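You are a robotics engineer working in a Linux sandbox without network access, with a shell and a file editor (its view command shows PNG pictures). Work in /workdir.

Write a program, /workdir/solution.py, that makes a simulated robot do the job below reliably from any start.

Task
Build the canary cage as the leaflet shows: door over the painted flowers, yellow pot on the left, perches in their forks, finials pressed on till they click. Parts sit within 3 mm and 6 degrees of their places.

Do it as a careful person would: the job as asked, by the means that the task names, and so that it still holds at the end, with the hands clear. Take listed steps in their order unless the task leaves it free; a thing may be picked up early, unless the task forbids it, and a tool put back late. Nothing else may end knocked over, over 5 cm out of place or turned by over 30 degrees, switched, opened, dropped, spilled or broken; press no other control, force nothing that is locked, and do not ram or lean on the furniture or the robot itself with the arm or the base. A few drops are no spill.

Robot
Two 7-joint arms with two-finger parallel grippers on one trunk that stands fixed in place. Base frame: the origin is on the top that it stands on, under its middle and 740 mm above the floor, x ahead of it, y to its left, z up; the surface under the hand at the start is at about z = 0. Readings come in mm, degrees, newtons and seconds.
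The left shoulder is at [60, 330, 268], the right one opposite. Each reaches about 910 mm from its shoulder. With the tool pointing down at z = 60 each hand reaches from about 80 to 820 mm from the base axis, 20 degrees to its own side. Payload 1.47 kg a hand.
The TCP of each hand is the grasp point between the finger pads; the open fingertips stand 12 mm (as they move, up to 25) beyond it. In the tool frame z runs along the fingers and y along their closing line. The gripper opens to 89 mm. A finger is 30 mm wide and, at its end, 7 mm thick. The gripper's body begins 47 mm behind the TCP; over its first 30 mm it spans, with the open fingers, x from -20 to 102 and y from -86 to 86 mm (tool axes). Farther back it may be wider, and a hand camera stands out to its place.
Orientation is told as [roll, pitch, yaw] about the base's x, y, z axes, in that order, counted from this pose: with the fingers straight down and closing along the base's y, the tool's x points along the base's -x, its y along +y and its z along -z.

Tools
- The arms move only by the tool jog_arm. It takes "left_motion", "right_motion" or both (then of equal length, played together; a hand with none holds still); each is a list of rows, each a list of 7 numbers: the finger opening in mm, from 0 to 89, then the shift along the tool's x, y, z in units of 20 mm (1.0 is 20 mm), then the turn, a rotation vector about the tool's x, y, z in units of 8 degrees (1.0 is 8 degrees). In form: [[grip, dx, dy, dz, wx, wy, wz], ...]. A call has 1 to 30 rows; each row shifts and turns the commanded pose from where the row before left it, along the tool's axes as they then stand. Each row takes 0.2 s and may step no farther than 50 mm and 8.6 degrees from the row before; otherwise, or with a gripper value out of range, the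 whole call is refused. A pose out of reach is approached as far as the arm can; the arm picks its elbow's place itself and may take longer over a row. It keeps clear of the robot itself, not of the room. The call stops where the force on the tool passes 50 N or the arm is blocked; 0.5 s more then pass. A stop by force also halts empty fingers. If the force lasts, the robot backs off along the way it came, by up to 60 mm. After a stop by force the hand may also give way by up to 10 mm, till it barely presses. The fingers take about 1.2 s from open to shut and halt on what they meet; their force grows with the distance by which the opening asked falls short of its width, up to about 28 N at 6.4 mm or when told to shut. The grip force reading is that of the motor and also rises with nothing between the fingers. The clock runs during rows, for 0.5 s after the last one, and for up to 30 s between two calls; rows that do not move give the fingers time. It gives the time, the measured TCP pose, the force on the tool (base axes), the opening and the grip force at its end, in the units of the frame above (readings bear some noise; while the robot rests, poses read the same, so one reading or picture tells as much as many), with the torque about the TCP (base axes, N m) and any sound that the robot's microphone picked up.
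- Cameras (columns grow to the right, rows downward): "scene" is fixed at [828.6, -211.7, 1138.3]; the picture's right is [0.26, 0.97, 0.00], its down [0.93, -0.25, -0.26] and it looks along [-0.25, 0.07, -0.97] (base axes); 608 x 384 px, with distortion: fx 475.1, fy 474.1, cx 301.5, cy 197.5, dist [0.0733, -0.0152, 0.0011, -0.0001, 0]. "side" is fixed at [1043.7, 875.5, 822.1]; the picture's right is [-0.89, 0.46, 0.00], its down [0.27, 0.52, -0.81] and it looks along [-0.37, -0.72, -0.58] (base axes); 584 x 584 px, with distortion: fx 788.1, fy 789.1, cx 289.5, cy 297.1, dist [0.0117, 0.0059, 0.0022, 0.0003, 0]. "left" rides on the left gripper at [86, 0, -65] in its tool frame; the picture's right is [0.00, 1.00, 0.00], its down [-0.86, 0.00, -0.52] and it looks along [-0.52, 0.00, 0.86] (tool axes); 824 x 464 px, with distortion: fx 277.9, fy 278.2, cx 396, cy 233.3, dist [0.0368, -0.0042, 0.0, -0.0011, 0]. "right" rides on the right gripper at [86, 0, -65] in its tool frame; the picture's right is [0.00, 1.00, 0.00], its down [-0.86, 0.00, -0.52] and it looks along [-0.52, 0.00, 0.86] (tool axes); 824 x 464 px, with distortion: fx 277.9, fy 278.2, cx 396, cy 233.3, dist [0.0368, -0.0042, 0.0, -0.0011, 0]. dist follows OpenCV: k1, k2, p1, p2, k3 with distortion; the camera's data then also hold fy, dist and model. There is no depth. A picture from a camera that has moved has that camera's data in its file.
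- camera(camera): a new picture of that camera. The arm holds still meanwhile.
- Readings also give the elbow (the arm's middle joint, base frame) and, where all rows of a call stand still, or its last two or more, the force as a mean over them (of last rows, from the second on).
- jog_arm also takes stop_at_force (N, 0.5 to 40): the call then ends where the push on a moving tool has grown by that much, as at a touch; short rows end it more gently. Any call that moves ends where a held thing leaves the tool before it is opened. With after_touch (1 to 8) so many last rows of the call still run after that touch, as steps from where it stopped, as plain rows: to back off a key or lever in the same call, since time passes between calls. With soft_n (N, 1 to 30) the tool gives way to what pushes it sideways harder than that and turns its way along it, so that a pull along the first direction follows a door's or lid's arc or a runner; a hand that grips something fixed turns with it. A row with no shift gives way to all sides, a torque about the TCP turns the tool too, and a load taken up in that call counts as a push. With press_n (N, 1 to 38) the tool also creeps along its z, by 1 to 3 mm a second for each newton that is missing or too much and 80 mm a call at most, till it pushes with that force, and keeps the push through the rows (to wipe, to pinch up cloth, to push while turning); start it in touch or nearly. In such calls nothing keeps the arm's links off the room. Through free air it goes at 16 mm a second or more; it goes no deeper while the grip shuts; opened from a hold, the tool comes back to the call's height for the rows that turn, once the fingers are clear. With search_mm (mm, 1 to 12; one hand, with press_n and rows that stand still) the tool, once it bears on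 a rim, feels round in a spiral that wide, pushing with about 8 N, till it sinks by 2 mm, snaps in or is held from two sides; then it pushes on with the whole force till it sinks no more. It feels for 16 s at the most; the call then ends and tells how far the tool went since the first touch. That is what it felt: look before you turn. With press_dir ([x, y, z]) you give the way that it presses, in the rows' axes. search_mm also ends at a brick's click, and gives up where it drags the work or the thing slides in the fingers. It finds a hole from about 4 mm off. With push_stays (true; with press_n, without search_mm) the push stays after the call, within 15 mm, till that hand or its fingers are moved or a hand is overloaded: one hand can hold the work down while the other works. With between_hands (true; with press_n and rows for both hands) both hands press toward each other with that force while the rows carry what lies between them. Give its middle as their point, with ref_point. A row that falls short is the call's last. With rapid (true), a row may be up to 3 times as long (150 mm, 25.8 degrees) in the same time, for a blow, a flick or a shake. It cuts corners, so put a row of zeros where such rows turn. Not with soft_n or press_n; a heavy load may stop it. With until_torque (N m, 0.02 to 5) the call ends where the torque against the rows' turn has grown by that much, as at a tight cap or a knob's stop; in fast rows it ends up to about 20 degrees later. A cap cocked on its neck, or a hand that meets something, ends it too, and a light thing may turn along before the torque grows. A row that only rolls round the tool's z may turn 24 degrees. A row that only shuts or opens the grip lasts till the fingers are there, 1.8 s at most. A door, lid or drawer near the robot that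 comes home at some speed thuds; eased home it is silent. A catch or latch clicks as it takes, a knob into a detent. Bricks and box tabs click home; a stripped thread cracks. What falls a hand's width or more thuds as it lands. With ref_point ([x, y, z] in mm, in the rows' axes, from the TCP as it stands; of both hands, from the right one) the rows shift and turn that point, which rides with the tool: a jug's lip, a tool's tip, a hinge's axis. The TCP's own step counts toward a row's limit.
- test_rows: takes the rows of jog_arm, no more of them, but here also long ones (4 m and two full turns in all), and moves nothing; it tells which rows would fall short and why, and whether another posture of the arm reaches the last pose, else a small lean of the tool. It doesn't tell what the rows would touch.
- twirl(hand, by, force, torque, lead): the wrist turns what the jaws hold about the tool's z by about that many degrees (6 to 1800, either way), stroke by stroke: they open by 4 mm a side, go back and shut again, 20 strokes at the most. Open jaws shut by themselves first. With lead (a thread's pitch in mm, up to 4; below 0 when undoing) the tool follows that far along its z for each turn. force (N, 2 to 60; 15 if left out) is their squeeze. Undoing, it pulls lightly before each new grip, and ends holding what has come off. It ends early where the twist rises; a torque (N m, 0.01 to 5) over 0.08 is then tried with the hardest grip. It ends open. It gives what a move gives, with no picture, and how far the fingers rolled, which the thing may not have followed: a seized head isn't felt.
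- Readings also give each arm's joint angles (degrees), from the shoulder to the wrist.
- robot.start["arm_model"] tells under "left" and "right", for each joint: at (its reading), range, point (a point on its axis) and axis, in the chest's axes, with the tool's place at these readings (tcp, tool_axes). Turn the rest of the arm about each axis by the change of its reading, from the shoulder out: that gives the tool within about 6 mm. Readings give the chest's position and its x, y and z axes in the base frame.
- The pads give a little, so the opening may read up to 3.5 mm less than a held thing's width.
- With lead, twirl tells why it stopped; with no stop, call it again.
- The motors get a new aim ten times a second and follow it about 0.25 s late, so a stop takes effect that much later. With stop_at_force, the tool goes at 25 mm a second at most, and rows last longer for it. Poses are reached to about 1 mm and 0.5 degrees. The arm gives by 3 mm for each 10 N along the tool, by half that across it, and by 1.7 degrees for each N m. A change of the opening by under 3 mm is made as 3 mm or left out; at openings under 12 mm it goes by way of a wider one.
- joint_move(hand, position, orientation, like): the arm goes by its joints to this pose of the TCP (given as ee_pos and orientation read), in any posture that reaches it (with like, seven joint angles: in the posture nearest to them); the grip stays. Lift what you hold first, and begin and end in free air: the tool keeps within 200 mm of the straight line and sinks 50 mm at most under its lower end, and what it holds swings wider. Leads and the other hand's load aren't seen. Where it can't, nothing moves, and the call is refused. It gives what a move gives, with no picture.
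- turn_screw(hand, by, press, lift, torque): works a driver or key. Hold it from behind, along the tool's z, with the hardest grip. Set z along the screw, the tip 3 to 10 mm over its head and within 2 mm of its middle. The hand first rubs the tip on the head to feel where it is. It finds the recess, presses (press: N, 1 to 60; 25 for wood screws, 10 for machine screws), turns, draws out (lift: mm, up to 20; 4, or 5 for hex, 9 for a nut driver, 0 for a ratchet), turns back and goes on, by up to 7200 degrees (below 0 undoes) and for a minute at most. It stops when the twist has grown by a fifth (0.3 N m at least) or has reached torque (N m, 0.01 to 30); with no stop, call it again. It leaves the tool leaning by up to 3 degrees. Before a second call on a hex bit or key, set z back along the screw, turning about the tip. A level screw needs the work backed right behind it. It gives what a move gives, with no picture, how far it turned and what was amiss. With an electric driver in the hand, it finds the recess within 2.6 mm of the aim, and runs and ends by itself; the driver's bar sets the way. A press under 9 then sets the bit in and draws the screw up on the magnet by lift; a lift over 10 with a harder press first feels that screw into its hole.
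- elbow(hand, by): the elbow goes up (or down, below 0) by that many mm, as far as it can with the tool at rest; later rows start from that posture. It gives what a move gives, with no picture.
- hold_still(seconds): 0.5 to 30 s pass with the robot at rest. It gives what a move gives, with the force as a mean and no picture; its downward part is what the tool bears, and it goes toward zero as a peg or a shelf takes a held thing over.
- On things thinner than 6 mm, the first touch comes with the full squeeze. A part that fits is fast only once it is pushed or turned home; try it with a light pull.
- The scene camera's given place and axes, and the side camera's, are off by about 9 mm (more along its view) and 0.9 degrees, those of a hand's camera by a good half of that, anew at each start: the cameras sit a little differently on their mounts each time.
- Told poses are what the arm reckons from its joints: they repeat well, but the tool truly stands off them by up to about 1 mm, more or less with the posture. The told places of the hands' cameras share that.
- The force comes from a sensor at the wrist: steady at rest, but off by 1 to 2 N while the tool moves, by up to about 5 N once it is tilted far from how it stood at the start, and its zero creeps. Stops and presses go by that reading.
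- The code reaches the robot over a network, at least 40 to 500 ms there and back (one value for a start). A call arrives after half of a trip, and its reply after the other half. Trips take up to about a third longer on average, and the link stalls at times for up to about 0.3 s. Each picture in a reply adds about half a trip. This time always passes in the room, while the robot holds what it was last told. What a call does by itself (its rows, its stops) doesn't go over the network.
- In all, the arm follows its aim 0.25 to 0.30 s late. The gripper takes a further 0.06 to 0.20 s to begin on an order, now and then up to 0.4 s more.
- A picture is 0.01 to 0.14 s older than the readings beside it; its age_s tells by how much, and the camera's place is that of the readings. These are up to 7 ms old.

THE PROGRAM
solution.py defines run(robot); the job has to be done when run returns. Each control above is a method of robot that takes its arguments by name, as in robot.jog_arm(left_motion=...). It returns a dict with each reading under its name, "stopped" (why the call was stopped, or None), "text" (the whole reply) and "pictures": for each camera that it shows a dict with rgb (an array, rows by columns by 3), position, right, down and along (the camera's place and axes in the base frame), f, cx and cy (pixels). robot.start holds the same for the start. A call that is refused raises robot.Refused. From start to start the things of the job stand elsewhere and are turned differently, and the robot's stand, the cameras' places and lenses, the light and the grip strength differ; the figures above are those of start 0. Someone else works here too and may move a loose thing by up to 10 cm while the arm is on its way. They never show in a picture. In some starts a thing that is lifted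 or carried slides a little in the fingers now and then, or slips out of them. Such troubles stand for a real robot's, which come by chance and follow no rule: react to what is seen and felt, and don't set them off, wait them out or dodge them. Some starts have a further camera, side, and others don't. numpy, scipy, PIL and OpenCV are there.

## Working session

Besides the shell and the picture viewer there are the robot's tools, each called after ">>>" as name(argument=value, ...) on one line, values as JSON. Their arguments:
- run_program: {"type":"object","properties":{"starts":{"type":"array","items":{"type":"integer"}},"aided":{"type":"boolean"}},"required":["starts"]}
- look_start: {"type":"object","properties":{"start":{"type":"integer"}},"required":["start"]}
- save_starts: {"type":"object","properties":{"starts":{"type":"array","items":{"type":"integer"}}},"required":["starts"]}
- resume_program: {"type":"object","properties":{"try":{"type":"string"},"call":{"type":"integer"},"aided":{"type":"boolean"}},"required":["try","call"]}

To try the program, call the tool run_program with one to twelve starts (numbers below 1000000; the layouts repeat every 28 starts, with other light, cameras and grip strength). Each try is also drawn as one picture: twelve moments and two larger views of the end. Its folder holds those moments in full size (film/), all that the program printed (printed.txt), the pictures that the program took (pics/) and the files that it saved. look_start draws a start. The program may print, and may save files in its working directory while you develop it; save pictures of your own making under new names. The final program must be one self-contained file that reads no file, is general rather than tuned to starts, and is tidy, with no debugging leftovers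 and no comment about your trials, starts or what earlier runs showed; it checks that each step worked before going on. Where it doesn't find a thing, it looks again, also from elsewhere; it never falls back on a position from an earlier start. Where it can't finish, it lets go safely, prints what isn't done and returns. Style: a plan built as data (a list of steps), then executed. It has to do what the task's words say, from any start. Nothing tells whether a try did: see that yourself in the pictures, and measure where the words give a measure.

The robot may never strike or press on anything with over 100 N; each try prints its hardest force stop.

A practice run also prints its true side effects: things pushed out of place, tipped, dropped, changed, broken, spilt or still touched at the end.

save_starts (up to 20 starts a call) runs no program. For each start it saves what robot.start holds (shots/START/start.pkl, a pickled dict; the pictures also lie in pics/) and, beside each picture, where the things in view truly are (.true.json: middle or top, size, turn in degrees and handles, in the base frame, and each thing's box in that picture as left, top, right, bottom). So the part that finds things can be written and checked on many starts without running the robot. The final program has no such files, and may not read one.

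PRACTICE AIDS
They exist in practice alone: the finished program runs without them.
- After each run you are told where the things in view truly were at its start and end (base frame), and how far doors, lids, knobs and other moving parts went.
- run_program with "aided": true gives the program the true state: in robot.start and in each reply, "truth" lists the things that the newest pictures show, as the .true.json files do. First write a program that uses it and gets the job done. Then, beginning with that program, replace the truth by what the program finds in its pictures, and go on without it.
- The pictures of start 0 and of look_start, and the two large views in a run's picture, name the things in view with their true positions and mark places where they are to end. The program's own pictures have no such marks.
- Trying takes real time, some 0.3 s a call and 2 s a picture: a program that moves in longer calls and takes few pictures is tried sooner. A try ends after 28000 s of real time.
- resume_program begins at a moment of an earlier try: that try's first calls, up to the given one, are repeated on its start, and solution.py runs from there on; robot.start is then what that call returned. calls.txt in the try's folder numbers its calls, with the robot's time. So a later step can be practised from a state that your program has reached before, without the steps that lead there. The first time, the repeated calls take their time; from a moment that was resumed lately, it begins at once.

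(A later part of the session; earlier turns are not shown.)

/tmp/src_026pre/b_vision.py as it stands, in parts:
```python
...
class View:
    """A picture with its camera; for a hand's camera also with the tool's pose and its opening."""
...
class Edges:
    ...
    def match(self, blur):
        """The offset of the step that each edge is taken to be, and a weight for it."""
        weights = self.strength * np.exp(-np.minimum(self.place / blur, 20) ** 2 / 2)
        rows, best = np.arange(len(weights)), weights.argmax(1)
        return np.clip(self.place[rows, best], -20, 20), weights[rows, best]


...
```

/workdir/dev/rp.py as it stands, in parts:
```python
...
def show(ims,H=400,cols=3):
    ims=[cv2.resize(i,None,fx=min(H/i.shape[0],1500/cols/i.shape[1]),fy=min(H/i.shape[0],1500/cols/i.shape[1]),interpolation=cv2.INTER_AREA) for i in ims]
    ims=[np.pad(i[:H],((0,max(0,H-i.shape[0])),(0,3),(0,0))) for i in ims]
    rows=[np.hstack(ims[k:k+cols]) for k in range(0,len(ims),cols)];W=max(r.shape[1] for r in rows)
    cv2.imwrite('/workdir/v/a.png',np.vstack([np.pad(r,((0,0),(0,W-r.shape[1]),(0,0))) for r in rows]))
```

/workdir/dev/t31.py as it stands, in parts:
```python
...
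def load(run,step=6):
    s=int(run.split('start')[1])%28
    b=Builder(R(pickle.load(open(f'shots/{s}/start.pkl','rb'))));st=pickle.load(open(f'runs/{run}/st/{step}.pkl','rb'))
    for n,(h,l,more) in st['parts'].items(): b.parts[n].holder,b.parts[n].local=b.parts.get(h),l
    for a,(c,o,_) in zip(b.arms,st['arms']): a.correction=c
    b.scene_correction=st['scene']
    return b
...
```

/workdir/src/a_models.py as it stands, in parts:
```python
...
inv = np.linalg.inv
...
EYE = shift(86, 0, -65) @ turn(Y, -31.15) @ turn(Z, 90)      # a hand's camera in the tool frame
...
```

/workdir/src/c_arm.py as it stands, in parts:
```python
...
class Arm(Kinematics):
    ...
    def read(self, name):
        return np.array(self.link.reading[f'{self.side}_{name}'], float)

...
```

>>> run_program(starts=[6,8,11,13,14,16,17,20,23,27], aided=true)

```text
start 6: the program ran to its end; ended at 1414 s after 629 calls; force stops 0; side effects: none; picture: runs/026_start6/film.png
truly, at the start (base frame, mm): cage base middle [571.0, -156.0, 17.0], turned -10.0 degrees; floor tray middle [682.0, -423.0, 23.0], turned 91.0 degrees; cage roof middle [503.0, -473.0, 65.0], turned 91.0 degrees; corner post middle [422.0, 243.0, 106.0], turned 94.0 degrees; corner post middle [477.0, 248.0, 106.0], turned 94.0 degrees; corner post middle [532.0, 252.0, 106.0], turned 94.0 degrees; corner post middle [587.0, 256.0, 106.0], turned 94.0 degrees; door panel middle [573.0, 96.0, 84.0], turned 94.0 degrees; back panel middle [531.0, 93.0, 84.0], turned -86.0 degrees; end panel middle [471.0, 124.0, 84.0], turned 94.0 degrees; end panel middle [423.0, 120.0, 84.0], turned 94.0 degrees; perch middle [631.0, 71.0, 28.0], turned 94.0 degrees; perch middle [673.0, 74.0, 28.0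], turned 94.0 degrees; seed pot middle [646.0, 175.0, 29.0], turned -30.0 degrees; water pot middle [701.0, 234.0, 29.0], turned 177.0 degrees; finial middle [711.0, -545.0, 29.0], turned 91.0 degrees
truly, at the end (base frame, mm): cage base middle [571.0, -156.0, 17.0], turned -10.0 degrees; floor tray middle [682.0, -423.0, 23.0], turned 91.0 degrees; cage roof middle [503.0, -473.0, 65.0], turned 91.0 degrees; corner post middle [663.0, -242.0, 102.0], turned 80.0 degrees; corner post middle [686.0, -105.0, 102.0], turned 171.0 degrees; corner post middle [479.0, -70.0, 102.0], turned -99.0 degrees; corner post middle [456.0, -208.0, 102.0], turned -10.0 degrees; door panel middle [573.0, 96.0, 84.0], turned 94.0 degrees; back panel middle [581.0, -94.0, 104.0], turned 170.0 degrees; end panel middle [447.0, -91.0, 69.0], turned -30.0 degrees; end panel middle [467.0, -140.0, 104.0], turned 80.0 degrees; perch middle [631.0, 71.0, 28.0], turned 94.0 degrees; perch middle [673.0, 74.0, 28.0], turned 94.0 degrees; seed pot middle [646.0, 175.0, 29.0], turned -30.0 degrees; water pot middle [701.0, 234.0, 29.0], turned 177.0 degrees; finial middle [711.0, -545.0, 29.0], turned 91.0 degrees
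Stopped at end panel fitted : the end panel 2 is not to be found

start 8: the program ran to its end; ended at 1014 s after 430 calls; force stops 0; side effects: none; picture: runs/026_start8/film.png
truly, at the start (base frame, mm): cage base middle [491.0, -177.0, 17.0], turned 95.0 degrees; floor tray middle [678.0, -417.0, 23.0], turned 90.0 degrees; cage roof middle [498.0, -465.0, 65.0], turned 90.0 degrees; corner post middle [437.0, 257.0, 106.0], turned 92.0 degrees; corner post middle [492.0, 258.0, 106.0], turned 92.0 degrees; corner post middle [547.0, 260.0, 106.0], turned 92.0 degrees; corner post middle [602.0, 261.0, 106.0], turned 92.0 degrees; door panel middle [582.0, 103.0, 84.0], turned 92.0 degrees; back panel middle [539.0, 102.0, 84.0], turned -88.0 degrees; end panel middle [481.0, 135.0, 84.0], turned 92.0 degrees; end panel middle [433.0, 134.0, 84.0], turned 92.0 degrees; perch middle [637.0, 74.0, 28.0], turned 92.0 degrees; perch middle [680.0, 76.0, 28.0], turned 92.0 degrees; seed pot middle [677.0, 199.0, 29.0], turned 46.0 degrees; water pot middle [744.0, 272.0, 29.0], turned -2.0 degrees; finial middle [705.0, -540.0, 29.0], turned 90.0 degrees
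truly, at the end (base frame, mm): cage base middle [491.0, -177.0, 17.0], turned 95.0 degrees; floor tray middle [678.0, -417.0, 23.0], turned 90.0 degrees; cage roof middle [498.0, -465.0, 65.0], turned 90.0 degrees; corner post middle [570.0, -275.0, 102.0], turned 95.0 degrees; corner post middle [551.0, -66.0, 102.0], turned -175.0 degrees; corner post middle [431.0, -288.0, 102.0], turned 5.0 degrees; corner post middle [412.0, -79.0, 102.0], turned -85.0 degrees; door panel middle [587.0, 103.0, 84.0], turned 92.0 degrees; back panel middle [561.0, 116.0, 85.0], turned -88.0 degrees; end panel middle [481.0, 135.0, 84.0], turned 92.0 degrees; end panel middle [433.0, 134.0, 84.0], turned 92.0 degrees; perch middle [637.0, 74.0, 28.0], turned 92.0 degrees; perch middle [680.0, 76.0, 28.0], turned 92.0 degrees; seed pot middle [677.0, 199.0, 29.0], turned 46.0 degrees; water pot middle [744.0, 272.0, 29.0], turned -2.0 degrees; finial middle [705.0, -540.0, 29.0], turned 90.0 degrees
Stopped at back panel fitted : the back panel is not to be found

start 11: the program ran to its end; ended at 1149 s after 540 calls; force stops 0; side effects: none; picture: runs/026_start11/film.png
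truly, at the start (base frame, mm): cage base middle [590.0, -170.0, 17.0], turned 90.0 degrees; floor tray middle [672.0, -411.0, 23.0], turned 93.0 degrees; cage roof middle [479.0, -552.0, 65.0], turned 91.0 degrees; corner post middle [445.0, 247.0, 106.0], turned 89.0 degrees; corner post middle [500.0, 246.0, 106.0], turned 89.0 degrees; corner post middle [555.0, 245.0, 106.0], turned 89.0 degrees; corner post middle [610.0, 245.0, 106.0], turned 89.0 degrees; door panel middle [583.0, 87.0, 84.0], turned 89.0 degrees; back panel middle [540.0, 88.0, 84.0], turned -91.0 degrees; end panel middle [483.0, 123.0, 84.0], turned 89.0 degrees; end panel middle [435.0, 124.0, 84.0], turned 89.0 degrees; perch middle [637.0, 56.0, 28.0], turned 89.0 degrees; perch middle [680.0, 56.0, 28.0], turned 89.0 degrees; seed pot middle [644.0, 171.0, 29.0], turned 89.0 degrees; water pot middle [747.0, 193.0, 29.0], turned -166.0 degrees; finial middle [705.0, -532.0, 29.0], turned 93.0 degrees
truly, at the end (base frame, mm): cage base middle [590.0, -170.0, 17.0], turned 90.0 degrees; floor tray middle [672.0, -411.0, 23.0], turned 93.0 degrees; cage roof middle [479.0, -552.0, 65.0], turned 91.0 degrees; corner post middle [660.0, -275.0, 102.0], turned 90.0 degrees; corner post middle [520.0, -275.0, 102.0], turned 0.0 degrees; corner post middle [520.0, -65.0, 102.0], turned -89.0 degrees; corner post middle [660.0, -65.0, 102.0], turned -180.0 degrees; door panel middle [588.0, 87.0, 84.0], turned 89.0 degrees; back panel middle [549.0, 87.0, 62.0], turned -91.0 degrees; end panel middle [483.0, 123.0, 84.0], turned 89.0 degrees; end panel middle [435.0, 124.0, 84.0], turned 89.0 degrees; perch middle [637.0, 56.0, 28.0], turned 89.0 degrees; perch middle [680.0, 56.0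, 28.0], turned 89.0 degrees; seed pot middle [644.0, 171.0, 29.0], turned 89.0 degrees; water pot middle [747.0, 193.0, 29.0], turned -166.0 degrees; finial middle [705.0, -532.0, 29.0], turned 93.0 degrees
Stopped at back panel fitted : the back panel is not to be found

start 13: the program ran to its end; ended at 840 s after 404 calls; force stops 0; side effects: none; picture: runs/026_start13/film.png
truly, at the start (base frame, mm): cage base middle [594.0, -160.0, 17.0], turned 8.0 degrees; floor tray middle [705.0, -404.0, 23.0], turned 107.0 degrees; cage roof middle [509.0, -433.0, 65.0], turned 85.0 degrees; corner post middle [437.0, 264.0, 106.0], turned 90.0 degrees; corner post middle [492.0, 264.0, 106.0], turned 90.0 degrees; corner post middle [547.0, 264.0, 106.0], turned 90.0 degrees; corner post middle [602.0, 264.0, 106.0], turned 90.0 degrees; door panel middle [577.0, 106.0, 84.0], turned 90.0 degrees; back panel middle [534.0, 106.0, 84.0], turned -90.0 degrees; end panel middle [477.0, 141.0, 84.0], turned 90.0 degrees; end panel middle [429.0, 141.0, 84.0], turned 90.0 degrees; perch middle [632.0, 76.0, 28.0], turned 90.0 degrees; perch middle [675.0, 76.0, 28.0], turned 90.0 degrees; seed pot middle [637.0, 191.0, 29.0], turned 90.0 degrees; water pot middle [732.0, 269.0, 29.0], turned -104.0 degrees; finial middle [709.0, -524.0, 29.0], turned 85.0 degrees
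truly, at the end (base frame, mm): cage base middle [594.0, -160.0, 17.0], turned 8.0 degrees; floor tray middle [705.0, -404.0, 23.0], turned 107.0 degrees; cage roof middle [509.0, -433.0, 65.0], turned 85.0 degrees; corner post middle [437.0, 264.0, 106.0], turned 90.0 degrees; corner post middle [492.0, 264.0, 106.0], turned 90.0 degrees; corner post middle [547.0, 264.0, 106.0], turned 90.0 degrees; corner post middle [446.0, 29.0, 106.0], turned 45.0 degrees; door panel middle [577.0, 106.0, 84.0], turned 90.0 degrees; back panel middle [534.0, 106.0, 84.0], turned -90.0 degrees; end panel middle [477.0, 141.0, 84.0], turned 90.0 degrees; end panel middle [429.0, 141.0, 84.0], turned 90.0 degrees; perch middle [632.0, 76.0, 28.0], turned 90.0 degrees; perch middle [675.0, 76.0, 28.0], turned 90.0 degrees; seed pot middle [637.0, 191.0, 29.0], turned 90.0 degrees; water pot middle [732.0, 269.0, 29.0], turned -104.0 degrees; finial middle [709.0, -524.0, 29.0], turned 85.0 degrees
Stopped at post fitted : the post does not sit right

start 14: the program ran to its end; ended at 1040 s after 481 calls; force stops 0; side effects: none; picture: runs/026_start14/film.png
truly, at the start (base frame, mm): cage base middle [539.0, -168.0, 17.0], turned 16.0 degrees; floor tray middle [690.0, -404.0, 23.0], turned 82.0 degrees; cage roof middle [495.0, -478.0, 65.0], turned 94.0 degrees; corner post middle [430.0, 238.0, 106.0], turned 90.0 degrees; corner post middle [485.0, 238.0, 106.0], turned 90.0 degrees; corner post middle [540.0, 238.0, 106.0], turned 90.0 degrees; corner post middle [595.0, 238.0, 106.0], turned 90.0 degrees; door panel middle [569.0, 80.0, 84.0], turned 90.0 degrees; back panel middle [526.0, 80.0, 84.0], turned -90.0 degrees; end panel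 middle [469.0, 115.0, 84.0], turned 90.0 degrees; end panel middle [421.0, 115.0, 84.0], turned 90.0 degrees; perch middle [624.0, 50.0, 28.0], turned 90.0 degrees; perch middle [667.0, 50.0, 28.0], turned 90.0 degrees; seed pot middle [630.0, 165.0, 29.0], turned 90.0 degrees; water pot middle [673.0, 261.0, 29.0], turned 56.0 degrees; finial middle [730.0, -551.0, 23.0], turned -3.0 degrees
truly, at the end (base frame, mm): cage base middle [539.0, -168.0, 17.0], turned 16.0 degrees; floor tray middle [690.0, -404.0, 23.0], turned 82.0 degrees; cage roof middle [495.0, -478.0, 65.0], turned 94.0 degrees; corner post middle [660.0, -206.0, 102.0], turned 107.0 degrees; corner post middle [621.0, -71.0, 102.0], turned -164.0 degrees; corner post middle [419.0, -130.0, 102.0], turned -73.0 degrees; corner post middle [458.0, -265.0, 102.0], turned 16.0 degrees; door panel middle [575.0, 80.0, 84.0], turned 90.0 degrees; back panel middle [535.0, 99.0, 63.0], turned -90.0 degrees; end panel middle [469.0, 115.0, 84.0], turned 90.0 degrees; end panel middle [421.0, 115.0, 84.0], turned 90.0 degrees; perch middle [624.0, 50.0, 28.0], turned 90.0 degrees; perch middle [667.0, 50.0, 28.0], turned 90.0 degrees; seed pot middle [630.0, 165.0, 29.0], turned 90.0 degrees; water pot middle [673.0, 261.0, 29.0], turned 56.0 degrees; finial middle [730.0, -551.0, 23.0], turned -3.0 degrees
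Stopped at back panel fitted : the back panel is not to be found

start 16: the program ran to its end; ended at 1277 s after 526 calls; force stops 0; side effects: none; picture: runs/026_start16/film.png
truly, at the start (base frame, mm): cage base middle [619.0, -186.0, 17.0], turned -11.0 degrees; floor tray middle [681.0, -422.0, 23.0], turned 92.0 degrees; cage roof middle [481.0, -491.0, 65.0], turned 89.0 degrees; corner post middle [433.0, 216.0, 106.0], turned 95.0 degrees; corner post middle [487.0, 220.0, 106.0], turned 95.0 degrees; corner post middle [542.0, 225.0, 106.0], turned 95.0 degrees; corner post middle [597.0, 229.0, 106.0], turned 95.0 degrees; door panel middle [585.0, 70.0, 84.0], turned 95.0 degrees; back panel middle [542.0, 66.0, 84.0], turned -85.0 degrees; end panel middle [483.0, 96.0, 84.0], turned 95.0 degrees; end panel middle [435.0, 92.0, 84.0], turned 95.0 degrees; perch middle [642.0, 44.0, 28.0], turned 95.0 degrees; perch middle [685.0, 48.0, 28.0], turned 95.0 degrees; seed pot middle [638.0, 159.0, 29.0], turned 95.0 degrees; water pot middle [736.0, 186.0, 29.0], turned 96.0 degrees; finial middle [701.0, -574.0, 23.0], turned -163.0 degrees
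truly, at the end (base frame, mm): cage base middle [619.0, -186.0, 17.0], turned -11.0 degrees; floor tray middle [681.0, -422.0, 23.0], turned 92.0 degrees; cage roof middle [481.0, -491.0, 65.0], turned 89.0 degrees; corner post middle [503.0, -235.0, 102.0], turned -11.0 degrees; corner post middle [709.0, -275.0, 102.0], turned 79.0 degrees; corner post middle [736.0, -138.0, 102.0], turned 169.0 degrees; corner post middle [529.0, -97.0, 102.0], turned -101.0 degrees; door panel middle [585.0, 70.0, 84.0], turned 95.0 degrees; back panel middle [560.0, 35.0, 93.0], turned -85.0 degrees; end panel middle [483.0, 96.0, 84.0], turned 95.0 degrees; end panel middle [435.0, 92.0, 84.0], turned 95.0 degrees; perch middle [642.0, 44.0, 28.0], turned 95.0 degrees; perch middle [685.0, 48.0, 28.0], turned 95.0 degrees; seed pot middle [638.0, 159.0, 29.0], turned 95.0 degrees; water pot middle [736.0, 186.0, 29.0], turned 96.0 degrees; finial middle [701.0, -574.0, 23.0], turned -163.0 degrees
Stopped at back panel fitted : the back panel is not to be found

start 17: the program ran to its end; ended at 1114 s after 414 calls; force stops 0; side effects: none; picture: runs/026_start17/film.png
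truly, at the start (base frame, mm): cage base middle [518.0, -170.0, 17.0], turned -85.0 degrees; floor tray middle [667.0, -425.0, 23.0], turned 94.0 degrees; cage roof middle [491.0, -486.0, 65.0], turned 94.0 degrees; corner post middle [444.0, 255.0, 106.0], turned 91.0 degrees; corner post middle [499.0, 255.0, 106.0], turned 91.0 degrees; corner post middle [554.0, 256.0, 106.0], turned 91.0 degrees; corner post middle [609.0, 256.0, 106.0], turned 91.0 degrees; door panel middle [585.0, 98.0, 84.0], turned 91.0 degrees; back panel middle [542.0, 98.0, 84.0], turned -89.0 degrees; end panel middle [485.0, 132.0, 84.0], turned 91.0 degrees; end panel middle [437.0, 132.0, 84.0], turned 91.0 degrees; perch middle [640.0, 69.0, 28.0], turned 91.0 degrees; perch middle [683.0, 69.0, 28.0], turned 91.0 degrees; seed pot middle [644.0, 184.0, 29.0], turned 91.0 degrees; water pot middle [698.0, 287.0, 29.0], turned -156.0 degrees; finial middle [735.0, -539.0, 23.0], turned 107.0 degrees
truly, at the end (base frame, mm): cage base middle [518.0, -170.0, 17.0], turned -85.0 degrees; floor tray middle [667.0, -425.0, 23.0], turned 94.0 degrees; cage roof middle [491.0, -486.0, 65.0], turned 94.0 degrees; corner post middle [458.0, -281.0, 102.0], turned 5.0 degrees; corner post middle [475.0, 227.0, 106.0], turned 88.0 degrees; corner post middle [554.0, 256.0, 106.0], turned 91.0 degrees; corner post middle [438.0, -73.0, 102.0], turned -85.0 degrees; door panel middle [585.0, 98.0, 84.0], turned 91.0 degrees; back panel middle [542.0, 98.0, 84.0], turned -89.0 degrees; end panel middle [485.0, 132.0, 84.0], turned 91.0 degrees; end panel middle [437.0, 132.0, 84.0], turned 91.0 degrees; perch middle [640.0, 69.0, 28.0], turned 91.0 degrees; perch middle [683.0, 69.0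, 28.0], turned 91.0 degrees; seed pot middle [644.0, 184.0, 29.0], turned 91.0 degrees; water pot middle [698.0, 287.0, 29.0], turned -156.0 degrees; finial middle [735.0, -539.0, 23.0], turned 107.0 degrees
Stopped at post fitted : the post 3 is not to be found

start 20: the program ran to its end; ended at 1028 s after 356 calls; force stops 0; side effects: none; picture: runs/026_start20/film.png
truly, at the start (base frame, mm): cage base middle [580.0, -165.0, 17.0], turned 91.0 degrees; floor tray middle [695.0, -408.0, 23.0], turned 89.0 degrees; cage roof middle [515.0, -453.0, 65.0], turned 89.0 degrees; corner post middle [439.0, 263.0, 106.0], turned 88.0 degrees; corner post middle [494.0, 261.0, 106.0], turned 88.0 degrees; corner post middle [548.0, 259.0, 106.0], turned 88.0 degrees; corner post middle [603.0, 257.0, 106.0], turned 88.0 degrees; door panel middle [572.0, 100.0, 84.0], turned 88.0 degrees; back panel middle [529.0, 102.0, 84.0], turned -92.0 degrees; end panel middle [473.0, 139.0, 84.0], turned 88.0 degrees; end panel middle [426.0, 141.0, 84.0], turned 88.0 degrees; perch middle [626.0, 67.0, 28.0], turned 88.0 degrees; perch middle [669.0, 66.0, 28.0], turned 88.0 degrees; seed pot middle [672.0, 163.0, 29.0], turned 83.0 degrees; water pot middle [691.0, 218.0, 29.0], turned -121.0 degrees; finial middle [685.0, -523.0, 23.0], turned 43.0 degrees
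truly, at the end (base frame, mm): cage base middle [580.0, -165.0, 17.0], turned 91.0 degrees; floor tray middle [695.0, -408.0, 23.0], turned 89.0 degrees; cage roof middle [515.0, -453.0, 65.0], turned 89.0 degrees; corner post middle [438.0, 263.0, 106.0], turned 86.0 degrees; corner post middle [494.0, 261.0, 106.0], turned 88.0 degrees; corner post middle [548.0, 259.0, 106.0], turned 88.0 degrees; corner post middle [603.0, 257.0, 106.0], turned 88.0 degrees; door panel middle [572.0, 100.0, 84.0], turned 88.0 degrees; back panel middle [529.0, 102.0, 84.0], turned -92.0 degrees; end panel middle [473.0, 139.0, 84.0], turned 88.0 degrees; end panel middle [426.0, 141.0, 84.0], turned 88.0 degrees; perch middle [626.0, 67.0, 28.0], turned 88.0 degrees; perch middle [669.0, 66.0, 28.0], turned 88.0 degrees; seed pot middle [672.0, 163.0, 29.0], turned 83.0 degrees; water pot middle [691.0, 218.0, 29.0], turned -121.0 degrees; finial middle [685.0, -523.0, 23.0], turned 43.0 degrees
Stopped at post fitted : the post 4 is not to be found

start 23: the program ran to its end; ended at 678 s after 272 calls; force stops 0; side effects: none; picture: runs/026_start23/film.png
truly, at the start (base frame, mm): cage base middle [615.0, -170.0, 17.0], turned 88.0 degrees; floor tray middle [679.0, -424.0, 23.0], turned 92.0 degrees; cage roof middle [483.0, -467.0, 65.0], turned 97.0 degrees; corner post middle [430.0, 253.0, 106.0], turned 90.0 degrees; corner post middle [485.0, 253.0, 106.0], turned 90.0 degrees; corner post middle [540.0, 253.0, 106.0], turned 90.0 degrees; corner post middle [595.0, 253.0, 106.0], turned 90.0 degrees; door panel middle [570.0, 95.0, 84.0], turned 90.0 degrees; back panel middle [527.0, 95.0, 84.0], turned -90.0 degrees; end panel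 middle [470.0, 130.0, 84.0], turned 90.0 degrees; end panel middle [422.0, 130.0, 84.0], turned 90.0 degrees; perch middle [625.0, 65.0, 28.0], turned 90.0 degrees; perch middle [668.0, 65.0, 28.0], turned 90.0 degrees; seed pot middle [630.0, 180.0, 29.0], turned 90.0 degrees; water pot middle [719.0, 233.0, 29.0], turned 24.0 degrees; finial middle [710.0, -546.0, 29.0], turned 92.0 degrees
truly, at the end (base frame, mm): cage base middle [615.0, -170.0, 17.0], turned 88.0 degrees; floor tray middle [679.0, -424.0, 23.0], turned 92.0 degrees; cage roof middle [483.0, -467.0, 65.0], turned 97.0 degrees; corner post middle [430.0, 253.0, 106.0], turned 90.0 degrees; corner post middle [485.0, 253.0, 106.0], turned 90.0 degrees; corner post middle [540.0, 253.0, 106.0], turned 90.0 degrees; corner post middle [595.0, 253.0, 106.0], turned 90.0 degrees; door panel middle [570.0, 95.0, 84.0], turned 90.0 degrees; back panel middle [527.0, 95.0, 84.0], turned -90.0 degrees; end panel middle [470.0, 130.0, 84.0], turned 90.0 degrees; end panel middle [422.0, 130.0, 84.0], turned 90.0 degrees; perch middle [625.0, 65.0, 28.0], turned 90.0 degrees; perch middle [668.0, 65.0, 28.0], turned 90.0 degrees; seed pot middle [630.0, 180.0, 29.0], turned 90.0 degrees; water pot middle [719.0, 233.0, 29.0], turned 24.0 degrees; finial middle [710.0, -546.0, 29.0], turned 92.0 degrees
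Stopped at mat surveyed : the finial 4 is not to be found

start 27: the program ran to its end; ended at 1211 s after 545 calls; force stops 0; side effects: none; picture: runs/026_start27/film.png
truly, at the start (base frame, mm): cage base middle [581.0, -164.0, 17.0], turned 95.0 degrees; floor tray middle [678.0, -417.0, 23.0], turned 90.0 degrees; cage roof middle [498.0, -465.0, 65.0], turned 90.0 degrees; corner post middle [430.0, 253.0, 106.0], turned 90.0 degrees; corner post middle [485.0, 253.0, 106.0], turned 90.0 degrees; corner post middle [540.0, 253.0, 106.0], turned 90.0 degrees; corner post middle [595.0, 253.0, 106.0], turned 90.0 degrees; door panel middle [570.0, 95.0, 84.0], turned 90.0 degrees; back panel middle [527.0, 95.0, 84.0], turned -90.0 degrees; end panel middle [470.0, 130.0, 84.0], turned 90.0 degrees; end panel middle [422.0, 130.0, 84.0], turned 90.0 degrees; perch middle [625.0, 65.0, 28.0], turned 90.0 degrees; perch middle [668.0, 65.0, 28.0], turned 90.0 degrees; seed pot middle [630.0, 180.0, 29.0], turned 90.0 degrees; water pot middle [658.0, 322.0, 18.0], turned 173.0 degrees; finial middle [705.0, -540.0, 29.0], turned 90.0 degrees
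truly, at the end (base frame, mm): cage base middle [559.0, -148.0, 17.0], turned 84.0 degrees; floor tray middle [678.0, -417.0, 23.0], turned 90.0 degrees; cage roof middle [498.0, -465.0, 65.0], turned 90.0 degrees; corner post middle [618.0, -260.0, 102.0], turned 84.0 degrees; corner post middle [479.0, -246.0, 102.0], turned -6.0 degrees; corner post middle [500.0, -37.0, 102.0], turned -96.0 degrees; corner post middle [639.0, -51.0, 102.0], turned 174.0 degrees; door panel middle [570.0, 95.0, 84.0], turned 90.0 degrees; back panel middle [457.0, 159.0, 94.0], turned -97.0 degrees; end panel middle [475.0, 130.0, 84.0], turned 90.0 degrees; end panel middle [422.0, 130.0, 84.0], turned 90.0 degrees; perch middle [625.0, 65.0, 28.0], turned 90.0 degrees; perch middle [668.0, 65.0, 28.0], turned 90.0 degrees; seed pot middle [630.0, 180.0, 29.0], turned 90.0 degrees; water pot middle [658.0, 322.0, 18.0], turned 173.0 degrees; finial middle [705.0, -540.0, 29.0], turned 90.0 degrees
Stopped at back panel fitted : the back panel is not to be found
```

```bash
cd /workdir; for s in 8 11 14 16 27; do echo "--- $s"; sed -n '/DEV DROP back/,$p' runs/026_start$s/log.txt | grep -v '^   #' | sed -E 's/\[0\.0, -?0\.0, 1\.0\]|\[-0\.0, -?0\.0, 1\.0\]/up/g' | cut -c1-260 | head -7; done
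```

```text
--- 8
 !! DEV DROP back panel (523.2 91.1 149.7|-88.6|[0.01, 0.01, 1.0])
 !! Slipped it slipped out of the right hand
 > recover
 !! NoWay the right arm does not reach that far
 > locate
  recognise back panel pics[237, 240, 244] r140 0.35/0.32/438(631.7 109.7 11.9|89.5|[-0.27, 0.14, 0.95]) 0.35/0.31/419(593.6 128.7 145.1|-90.5|[0.27, -0.13, -0.95]) 0.33/0.30/494(632.0 108.4 11.1|-90.4|[-0.27, 0.13, 0.95]) 15.7s
  recognise back panel pics[252, 256] r45 0.36/0.30/277(577.2 642.4 87.7|101.0|[-1.0, -0.03, 0.07]) 0.33/0.30/263(435.6 639.2 94.7|101.0|[1.0, 0.03, -0.07]) 0.32/0.30/288(437.2 636.3 95.2|-82.8|[1.0, 0.02, -0.05]) 9.3s
--- 11
 !! DEV DROP back panel (503.6 55.7 224.9|-90.3|up)
 !! Slipped it slipped out of the right hand
 > recover
 !! NoWay the right arm does not reach that far
 > locate
  recognise back panel pics[329, 333, 336] r140 0.41/0.35/437(633.5 93.0 44.3|-111.5|[-0.23, 0.75, 0.62]) 0.41/0.33/537(630.2 74.3 52.7|87.3|[-0.34, 0.13, 0.93]) 0.39/0.32/524(581.7 93.2 183.5|-92.6|[0.34, -0.13, -0.93]) 17.0s
  recognise back panel pics[344, 348] r45 0.38/0.31/191(541.6 83.7 154.9|87.0|[-0.01, 0.0, -1.0]) 0.35/0.30/220(551.4 85.2 154.6|-92.1|[-0.01, 0.01, -1.0]) 0.35/0.31/195(540.8 83.6 15.0|-93.0|[0.0, -0.01, 1.0]) 10.8s
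--- 14
 !! DEV DROP back panel (515.1 74.1 179.8|-90.2|[0.01, 0.01, 1.0])
 !! Slipped it slipped out of the right hand
 > recover
 !! NoWay the right arm does not reach that far
 > locate
  recognise back panel pics[268, 272, 275] r140 0.40/0.30/608(483.1 97.4 35.1|-89.3|[0.87, 0.01, 0.49]) 0.39/0.29/611(483.1 97.2 35.1|90.8|[0.87, 0.01, 0.49]) 0.39/0.29/658(604.7 98.5 104.5|-89.2|[-0.87, -0.01, -0.49]) 14.7s
  recognise back panel pics[283, 287] r45 0.26/0.43/18(515.5 77.3 154.6|-92.6|[-0.0, 0.01, -1.0]) 0.24/0.33/28(517.4 74.2 154.7|95.9|[-0.0, 0.01, -1.0]) 0.22/0.30/32(519.7 77.9 14.6|-90.2|[-0.0, -0.01, 1.0]) 7.9s
--- 16
 !! DEV DROP back panel (535.2 62.7 195.3|-85.4|up)
 !! Slipped it slipped out of the right hand
 > recover
 > locate
  recognise back panel pics[300, 304, 308] r140 0.42/0.31/442(556.3 8.1 152.4|-84.9|[0.01, 0.01, -1.0]) 0.42/0.31/500(557.1 10.3 12.6|-85.0|[-0.01, -0.01, 1.0]) 0.41/0.30/466(557.3 6.4 12.7|95.2|[-0.01, -0.0, 1.0]) 16.6s
  recognise back panel pics[317, 321] r45 0.27/0.18/309(630.1 887.0 40.7|53.5|[0.41, 0.56, 0.72]) 0.25/0.11/376(612.2 973.4 0.6|-1.0|[-0.03, -0.77, 0.64]) 0.24/0.13/327(687.1 962.1 143.2|54.7|[-0.41, -0.55, -0.72]) 9.7s
  recognise back panel pics[324, 328] r45 0.23/0.12/341(642.2 884.8 -2.8|-0.3|[-0.01, -0.19, 0.98]) 0.23/0.12/363(643.8 854.8 137.6|-179.6|[-0.02, 0.19, -0.98]) 0.23/0.07/395(688.5 618.4 -0.1|-129.0|[-0.01, -0.01, 1.0]) 10.1s
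--- 27
```

View /workdir/runs/026_start8/film.png

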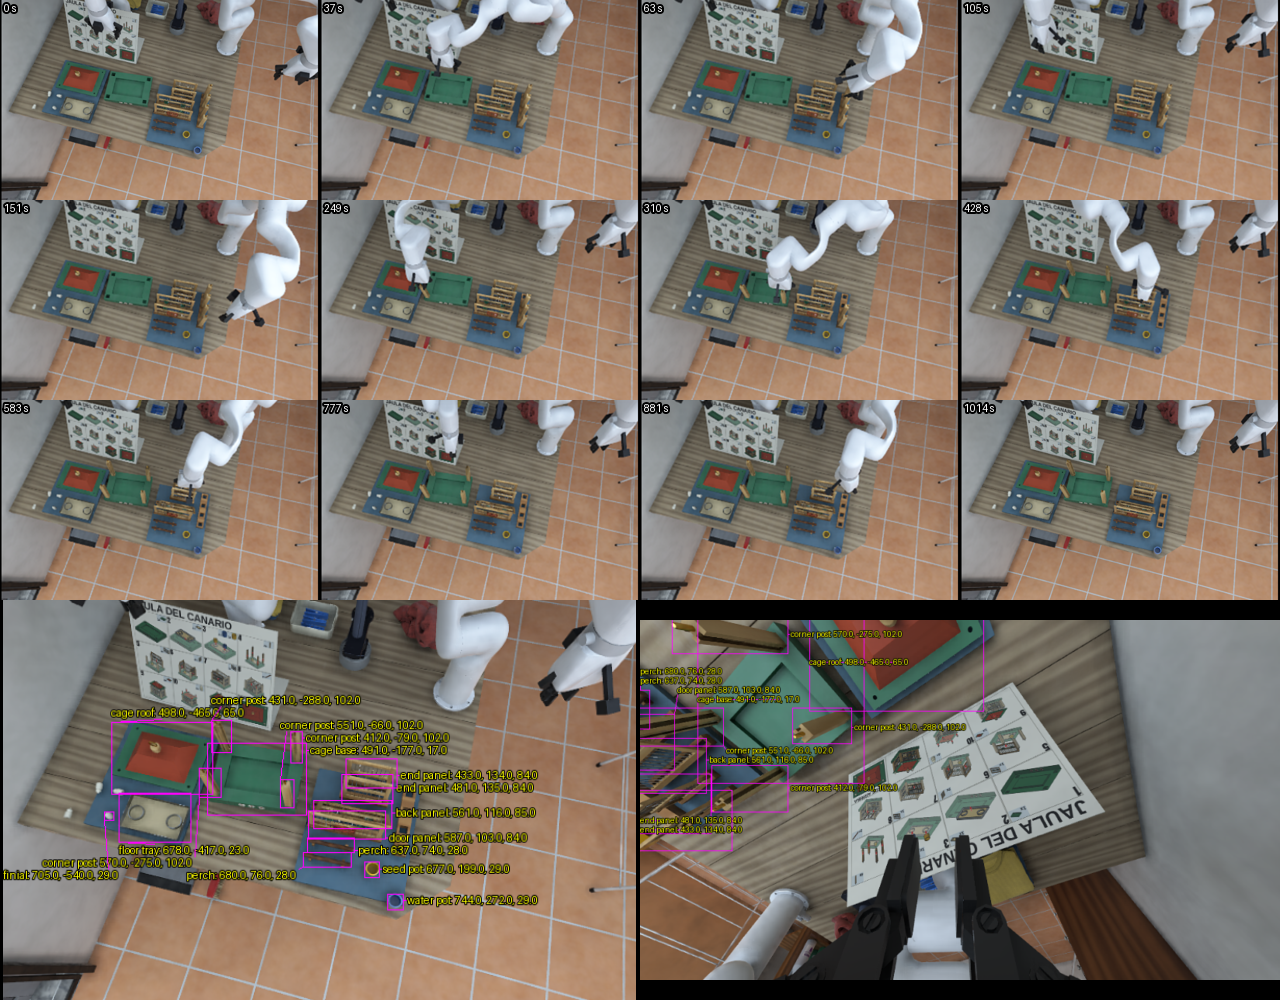

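```bash
cd /workdir && cat > dev/pn.py <<'EOF'
# helpers: views by call number from a run (tool pose etc. from logs is not needed: camera data is in json)
exec(open('/workdir/dev/t31.py').read().split("if __name__")[0])
def pics(run):
    fs=[f for f in sorted(glob.glob(f'runs/{run}/pics/*.png'),key=lambda f:int(os.path.basename(f).split('_')[0])) if '/000_' not in f]
    calls=[l for l in open(f'runs/{run}/calls.txt') if 'camera' in l]
    return {int(re.match(r'\s*(\d+)',l)[1]):f for l,f in zip(calls,fs)}
def vw(b,run,n):
    f=pics(run)[n];p=json.load(open(f[:-3]+'json'));p['rgb']=cv2.imread(f)[...,::-1].copy();p['n']=n
    side=f.split('_')[-1][:-4]
    if side=='scene': return View(p,b.scene_correction)
    a=b.arms[side=='right'];v=View(p,a.correction);return View(p,a.correction,v.told@inv(EYE),float(os.environ.get('OP',30)))
EOF
head -5 runs/026_start8/calls.txt; ls runs/026_start8/pics | head -12; cat > /tmp/t.py <<'EOF'
exec(open('/workdir/dev/pn.py').read())
ims=[]
for run,ns in (('026_start8',(237,240,244)),('026_start11',(329,333,336)),('026_start14',(268,272,275))):
    P=pics(run)
    for n in ns: ims.append(cv2.imread(P[n])[:400,150:680])
show(ims,380,3)
EOF
python /tmp/t.py
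```

```text
1 1.6 s jog_arm
2 5.4 s joint_move
3 7.1 s jog_arm
4 11.0 s joint_move
5 11.3 s camera
000_left.json
000_left.png
000_right.json
000_right.png
000_scene.json
000_scene.png
000_side.json
000_side.png
007_scene.json
007_scene.png
012_left.json
012_left.png
```

View /workdir/v/a.png

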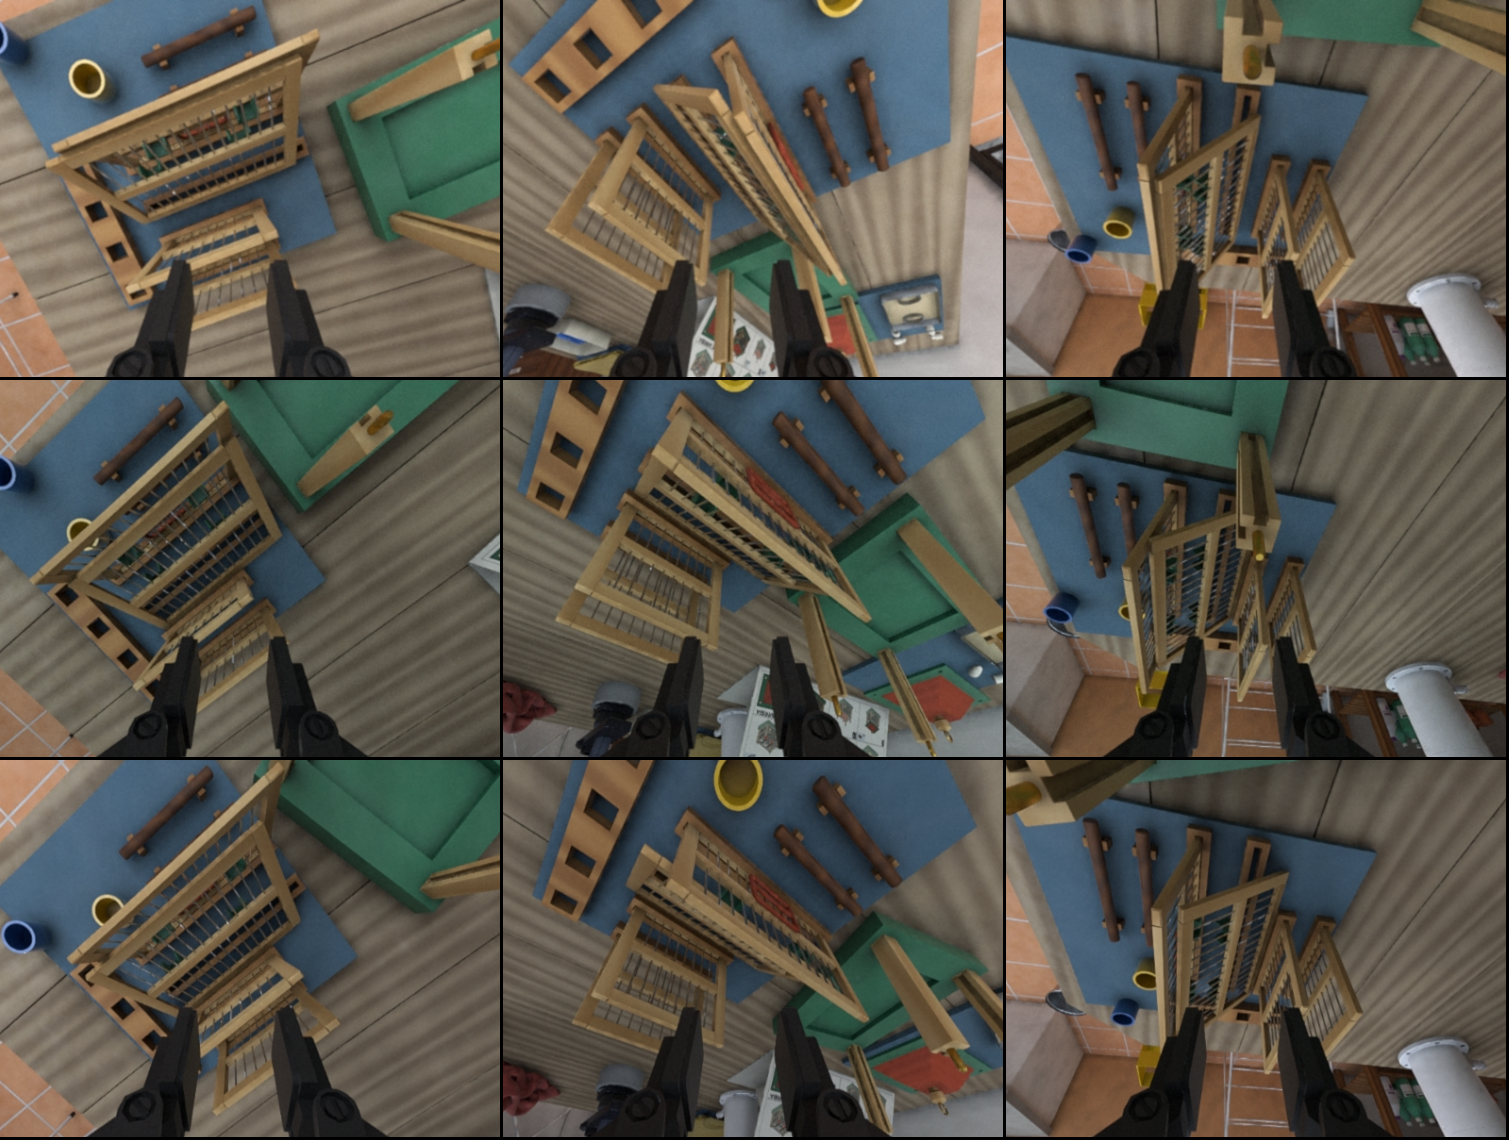

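```bash
cd /workdir && f(){ grep -v '^   #' | sed -E 's/\[0\.0, -?0\.0, 1\.0\]|\[-0\.0, -?0\.0, 1\.0\]/up/g; s/ [0-9]+\.[0-9]s( |$)/ /' | cut -c1-${W:-200}; }; echo --- 13; sed -n '/^== 10/,$p' runs/026_start13/log.txt | f | grep -E 'LEG|!!|recognise' | head -24; echo --- 20;  sed -n '/DEV DROP/,$p' runs/026_start20/log.txt | f | grep -E 'LEG|!!|recognise' | head -6; echo --- 17; sed -n '/DEV DROP/,$p' runs/026_start17/log.txt | f | grep -E 'LEG|!!|recognise' | head -6; echo --- 23; sed -n '/^== 5/,$p' runs/026_start23/log.txt | f | grep -E 'recognise' | head -12
```

```text
--- 13
 LEG post 1 left rest c8.2 at[  0.   0. 167.] z[0.0, 0.0, -1.0] (601.6 264.7 13.2|90.2|up)>(445.3 28.2 13.8|45.2|up) 
 LEG post 2 left rest c8.2 at[  0.   0. 167.] z[0.0, 0.0, -1.0] (546.6 264.5 13.2|90.2|up)>(445.3 28.2 13.8|45.2|up) 
 LEG post 3 left rest c8.2 at[  0.   0. 167.] z[0.0, 0.0, -1.0] (491.6 264.3 13.2|90.2|up)>(445.3 28.2 13.8|45.2|up) 
 LEG post 4 left rest c8.2 at[  0.   0. 167.] z[0.0, 0.0, -1.0] (436.6 264.2 13.1|90.2|up)>(445.3 28.2 13.8|45.2|up) 
 LEG post 1 left rest c8.2 at[  0.   0. 167.] z[0.0, 0.0, -1.0] (601.6 264.7 13.2|90.2|up)>(445.3 28.2 13.8|45.2|up) 
  recognise post pics[126, 130] r15 1.14/0.76/256(445.0 28.3 13.4|44.8|up) 1.14/0.76/256(445.0 28.3 13.4|44.8|up) 1.07/0.76/212(444.8 28.0 179.9|135.0|[0.0, 0.0, -1.0]) 
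 LEG post 1 right rest c8.2 at[  0.   0. 167.] z[0.0, 0.0, -1.0] (445.0 28.3 13.4|44.8|up)>(445.3 28.2 13.8|45.2|up) 
  recognise post pics[158, 162] r15 1.11/0.74/198(445.9 29.8 13.4|45.3|up) 1.11/0.74/198(445.9 29.8 13.4|45.3|up) 1.03/0.66/180(445.9 29.9 13.3|135.2|up) 
 LEG post 1 right rest c8.2 at[  0.   0. 167.] z[0.0, 0.0, -1.0] (445.9 29.8 13.4|45.3|up)>(445.3 28.2 13.8|45.2|up) 
  recognise post pics[189, 193] r15 1.08/0.74/196(445.1 30.1 13.5|44.8|up) 1.08/0.74/196(445.2 30.1 13.5|44.8|up) 1.08/0.74/196(445.2 30.2 13.5|44.8|up) 
 LEG post 1 right rest c8.2 at[  0.   0. 167.] z[0.0, 0.0, -1.0] (445.1 30.1 13.5|44.8|up)>(445.3 28.2 13.8|45.2|up) 
  recognise post pics[220, 224] r15 1.10/0.73/201(445.7 30.6 13.4|45.2|up) 1.10/0.72/200(445.6 30.6 13.3|45.2|up) 1.10/0.72/200(445.6 30.6 13.3|45.2|up) 
 LEG post 1 right rest c8.2 at[  0.   0. 167.] z[0.0, 0.0, -1.0] (445.7 30.6 13.4|45.2|up)>(445.3 28.2 13.8|45.2|up) 
  recognise post pics[251, 255] r15 1.10/0.74/196(446.1 29.9 13.8|45.1|up) 1.10/0.73/196(446.1 29.9 13.7|45.1|up) 1.00/0.64/179(446.1 30.0 13.7|135.1|up) 
 LEG post 1 right rest c8.2 at[  0.   0. 167.] z[0.0, 0.0, -1.0] (446.1 29.9 13.8|45.1|up)>(445.3 28.2 13.8|45.2|up) 
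  recognise post pics[282, 286] r15 1.10/0.73/200(445.8 29.9 13.7|45.1|up) 1.10/0.73/200(445.8 29.9 13.7|45.1|up) 1.01/0.64/181(445.8 30.0 13.6|135.0|up) 
 LEG post 1 right rest c8.2 at[  0.   0. 167.] z[0.0, 0.0, -1.0] (445.8 29.9 13.7|45.1|up)>(445.3 28.2 13.8|45.2|up) 
  recognise post pics[313, 317] r15 1.10/0.74/199(445.1 30.1 13.4|45.4|up) 1.10/0.74/199(445.0 30.1 13.3|45.4|up) 1.10/0.74/199(445.0 30.1 13.4|45.4|up) 
 LEG post 1 right rest c8.2 at[  0.   0. 167.] z[0.0, 0.0, -1.0] (445.1 30.1 13.4|45.4|up)>(445.3 28.2 13.8|45.2|up) 
  recognise post pics[345, 349] r15 1.06/0.73/198(445.0 29.9 13.8|45.5|up) 1.06/0.73/197(445.0 29.9 13.7|45.5|up) 0.96/0.63/177(445.1 30.0 13.7|135.4|up) 
 LEG post 1 right rest c8.2 at[  0.   0. 167.] z[0.0, 0.0, -1.0] (445.0 29.9 13.8|45.5|up)>(445.3 28.2 13.8|45.2|up) 
  recognise post pics[377, 381] r15 1.11/0.74/201(445.8 30.6 13.2|45.6|up) 1.11/0.74/200(445.8 30.6 13.2|45.6|up) 1.03/0.65/181(445.8 30.7 13.1|135.6|up) 
 LEG post 1 right rest c8.2 at[  0.   0. 167.] z[0.0, 0.0, -1.0] (445.8 30.6 13.2|45.6|up)>(445.3 28.2 13.8|45.2|up) 
 !! Trouble the post does not sit right
--- 20
 !! DEV DROP post 4 (438.2 264.2 167.3|87.5|[-0.0, -0.01, 1.0])
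 !! Slipped it slipped out of the right hand
 !! NoWay the right arm does not reach that far
  recognise post pics[122, 126, 129] r140 0.78/0.65/277(437.8 263.6 13.8|85.8|up) 0.70/0.65/278(437.8 263.6 13.8|85.7|up) 0.70/0.64/279(437.8 263.6 13.8|85.7|up) 
  recognise post pics[137, 141] r45 0.33/0.31/180(838.8 -57.6 180.6|-90.0|[-0.07, 0.1, -0.99]) 0.33/0.27/189(838.6 -56.5 178.9|0.1|[-0.07, 0.16, -0.99]) 0.31/0.35/156(838.5 -56.3 178.4|90.1|[-0.07, 0.
  recognise post pics[148, 152] r45 0.71/0.65/161(439.4 264.2 13.5|85.6|[-0.01, -0.0, 1.0]) 0.64/0.66/156(439.6 264.4 13.5|85.5|[-0.01, -0.01, 1.0]) 0.64/0.66/156(439.6 264.3 13.5|85.5|[-0.01, -0.01, 
--- 17
 !! DEV DROP post 3 (475.6 226.2 167.7|90.5|up)
 !! Slipped it slipped out of the right hand
 !! NoWay the right arm does not reach that far
  recognise post pics[192, 196, 200] r140 0.75/0.47/341(475.9 226.3 14.0|86.5|[-0.0, 0.01, 1.0]) 0.70/0.42/344(475.9 226.3 14.8|176.7|[-0.0, 0.01, 1.0]) 0.69/0.49/341(475.8 226.0 15.4|86.4|[-0.0, 0.01
  recognise post pics[208, 211] r45 0.22/0.11/280(814.7 -308.4 -0.1|29.4|up) 0.22/0.10/274(814.8 -308.2 -0.0|-60.1|up) 0.21/0.11/283(814.9 -309.9 -0.2|122.7|up) 
  recognise post pics[214, 217] r45 0.37/0.27/230(824.1 -407.2 0.1|-90.1|[0.02, -0.03, 1.0]) 0.35/0.26/253(824.1 -407.2 0.1|179.9|[0.02, -0.03, 1.0]) 0.32/0.22/247(824.5 -407.5 0.0|-0.1|[0.02, -0.02, 
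--- 23
  recognise roof pics[68, 71] r40 1.23/0.84/322(484.2 -466.1 15.4|-82.5|[-0.01, 0.01, 1.0]) 0.68/0.45/101(477.1 -464.7 1.5|96.1|[0.05, -0.03, 1.0]) 0.57/0.42/79(470.8 -459.3 0.1|-82.3|[0.0, 0.01, 1.0]
  recognise tray pics[68, 71] r260 1.16/0.74/411(679.7 -422.6 14.9|-88.1|up) 0.60/0.43/411(677.6 -429.6 26.7|91.8|[-0.01, -0.01, 1.0]) 0.48/0.17/287(732.1 -685.1 -0.2|-89.5|up) 
  recognise finial pics[68, 71] r260 0.92/0.69/125(628.2 -600.4 24.8|141.6|[0.78, -0.62, 0.0]) 0.92/0.66/127(676.1 -541.2 24.3|82.2|[-0.14, -0.99, 0.0]) 0.89/0.72/127(628.1 -600.4 25.2|141.8|[0.79, -0
  recognise finial pics[68, 71] r260 0.92/0.67/125(676.1 -541.2 24.3|82.1|[-0.14, -0.99, 0.0]) 0.86/0.69/110(676.2 -541.6 23.7|81.5|[-0.15, -0.98, 0.12]) 0.72/0.49/94(675.4 -544.4 24.6|30.6|[-0.1, -0.
  recognise finial pics[68, 71] r260 0.80/0.59/124(740.1 -567.1 24.6|-77.3|[0.22, -0.98, -0.0]) 0.77/0.63/126(739.7 -567.2 25.7|-75.6|[0.23, -0.97, -0.02]) 0.74/0.60/125(739.6 -567.3 26.0|13.9|[0.24, 
  recognise finial pics[68, 71] r260 0.49/0.26/119(351.6 -420.0 22.5|-119.0|[0.49, 0.87, 0.0]) 0.45/0.26/57(350.2 -360.5 23.2|-68.5|[0.37, -0.93, -0.0]) 0.44/0.24/59(355.0 -439.1 27.4|0.0|up) 
  recognise finial pics[80, 83] r45 0.50/0.37/87(710.4 -543.8 14.2|0.1|up) 0.47/0.44/86(710.1 -544.2 17.3|-0.8|[0.04, -0.01, 1.0]) 0.46/0.43/85(710.1 -544.2 17.3|0.1|[0.04, -0.01, 1.0]) 
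  recognise finial pics[91, 95] r45 0.17/0.05/84(815.8 100.4 -0.1|0.1|up) 0.15/0.07/108(865.0 43.8 26.2|0.2|[-0.0, 0.0, -1.0]) 0.14/0.15/125(889.7 103.1 9.2|1.2|[-1.0, -0.02, 0.0]) 
  recognise finial pics[98, 101] r45 0.27/0.17/75(787.0 419.0 1.9|176.9|[-0.07, -0.05, 1.0]) 0.24/0.11/92(831.2 417.5 25.9|-0.3|[-0.0, -0.0, -1.0]) 0.20/0.12/140(826.8 451.8 8.9|85.9|[0.07, 1.0, -0.0]
  recognise finial pics[105, 109, 112] r200 0.42/0.16/160(769.0 105.9 9.1|-101.2|[-0.19, -0.98, -0.0]) 0.40/0.20/122(769.0 38.2 8.8|100.7|[-0.19, 0.98, -0.0]) 0.40/0.17/131(768.0 81.3 8.8|-91.0|[0.02,
  recognise finial pics[115, 118, 121] r200 0.10/0.12/124(725.7 190.1 63.0|-178.7|[0.3, 0.68, -0.67]) 0.08/0.13/147(724.8 187.2 61.7|84.3|[0.24, 0.94, -0.25]) 0.08/0.14/124(731.9 208.3 51.8|-22.5|[-0.
  recognise finial pics[125, 129, 134] r200 0.28/0.11/151(192.9 308.3 9.0|-100.2|[-0.18, -0.98, -0.0]) 0.27/0.09/173(190.4 301.1 9.0|-109.8|[0.34, 0.94, 0.0]) 0.26/0.11/160(194.2 323.6 9.0|-94.2|[-0.0
```

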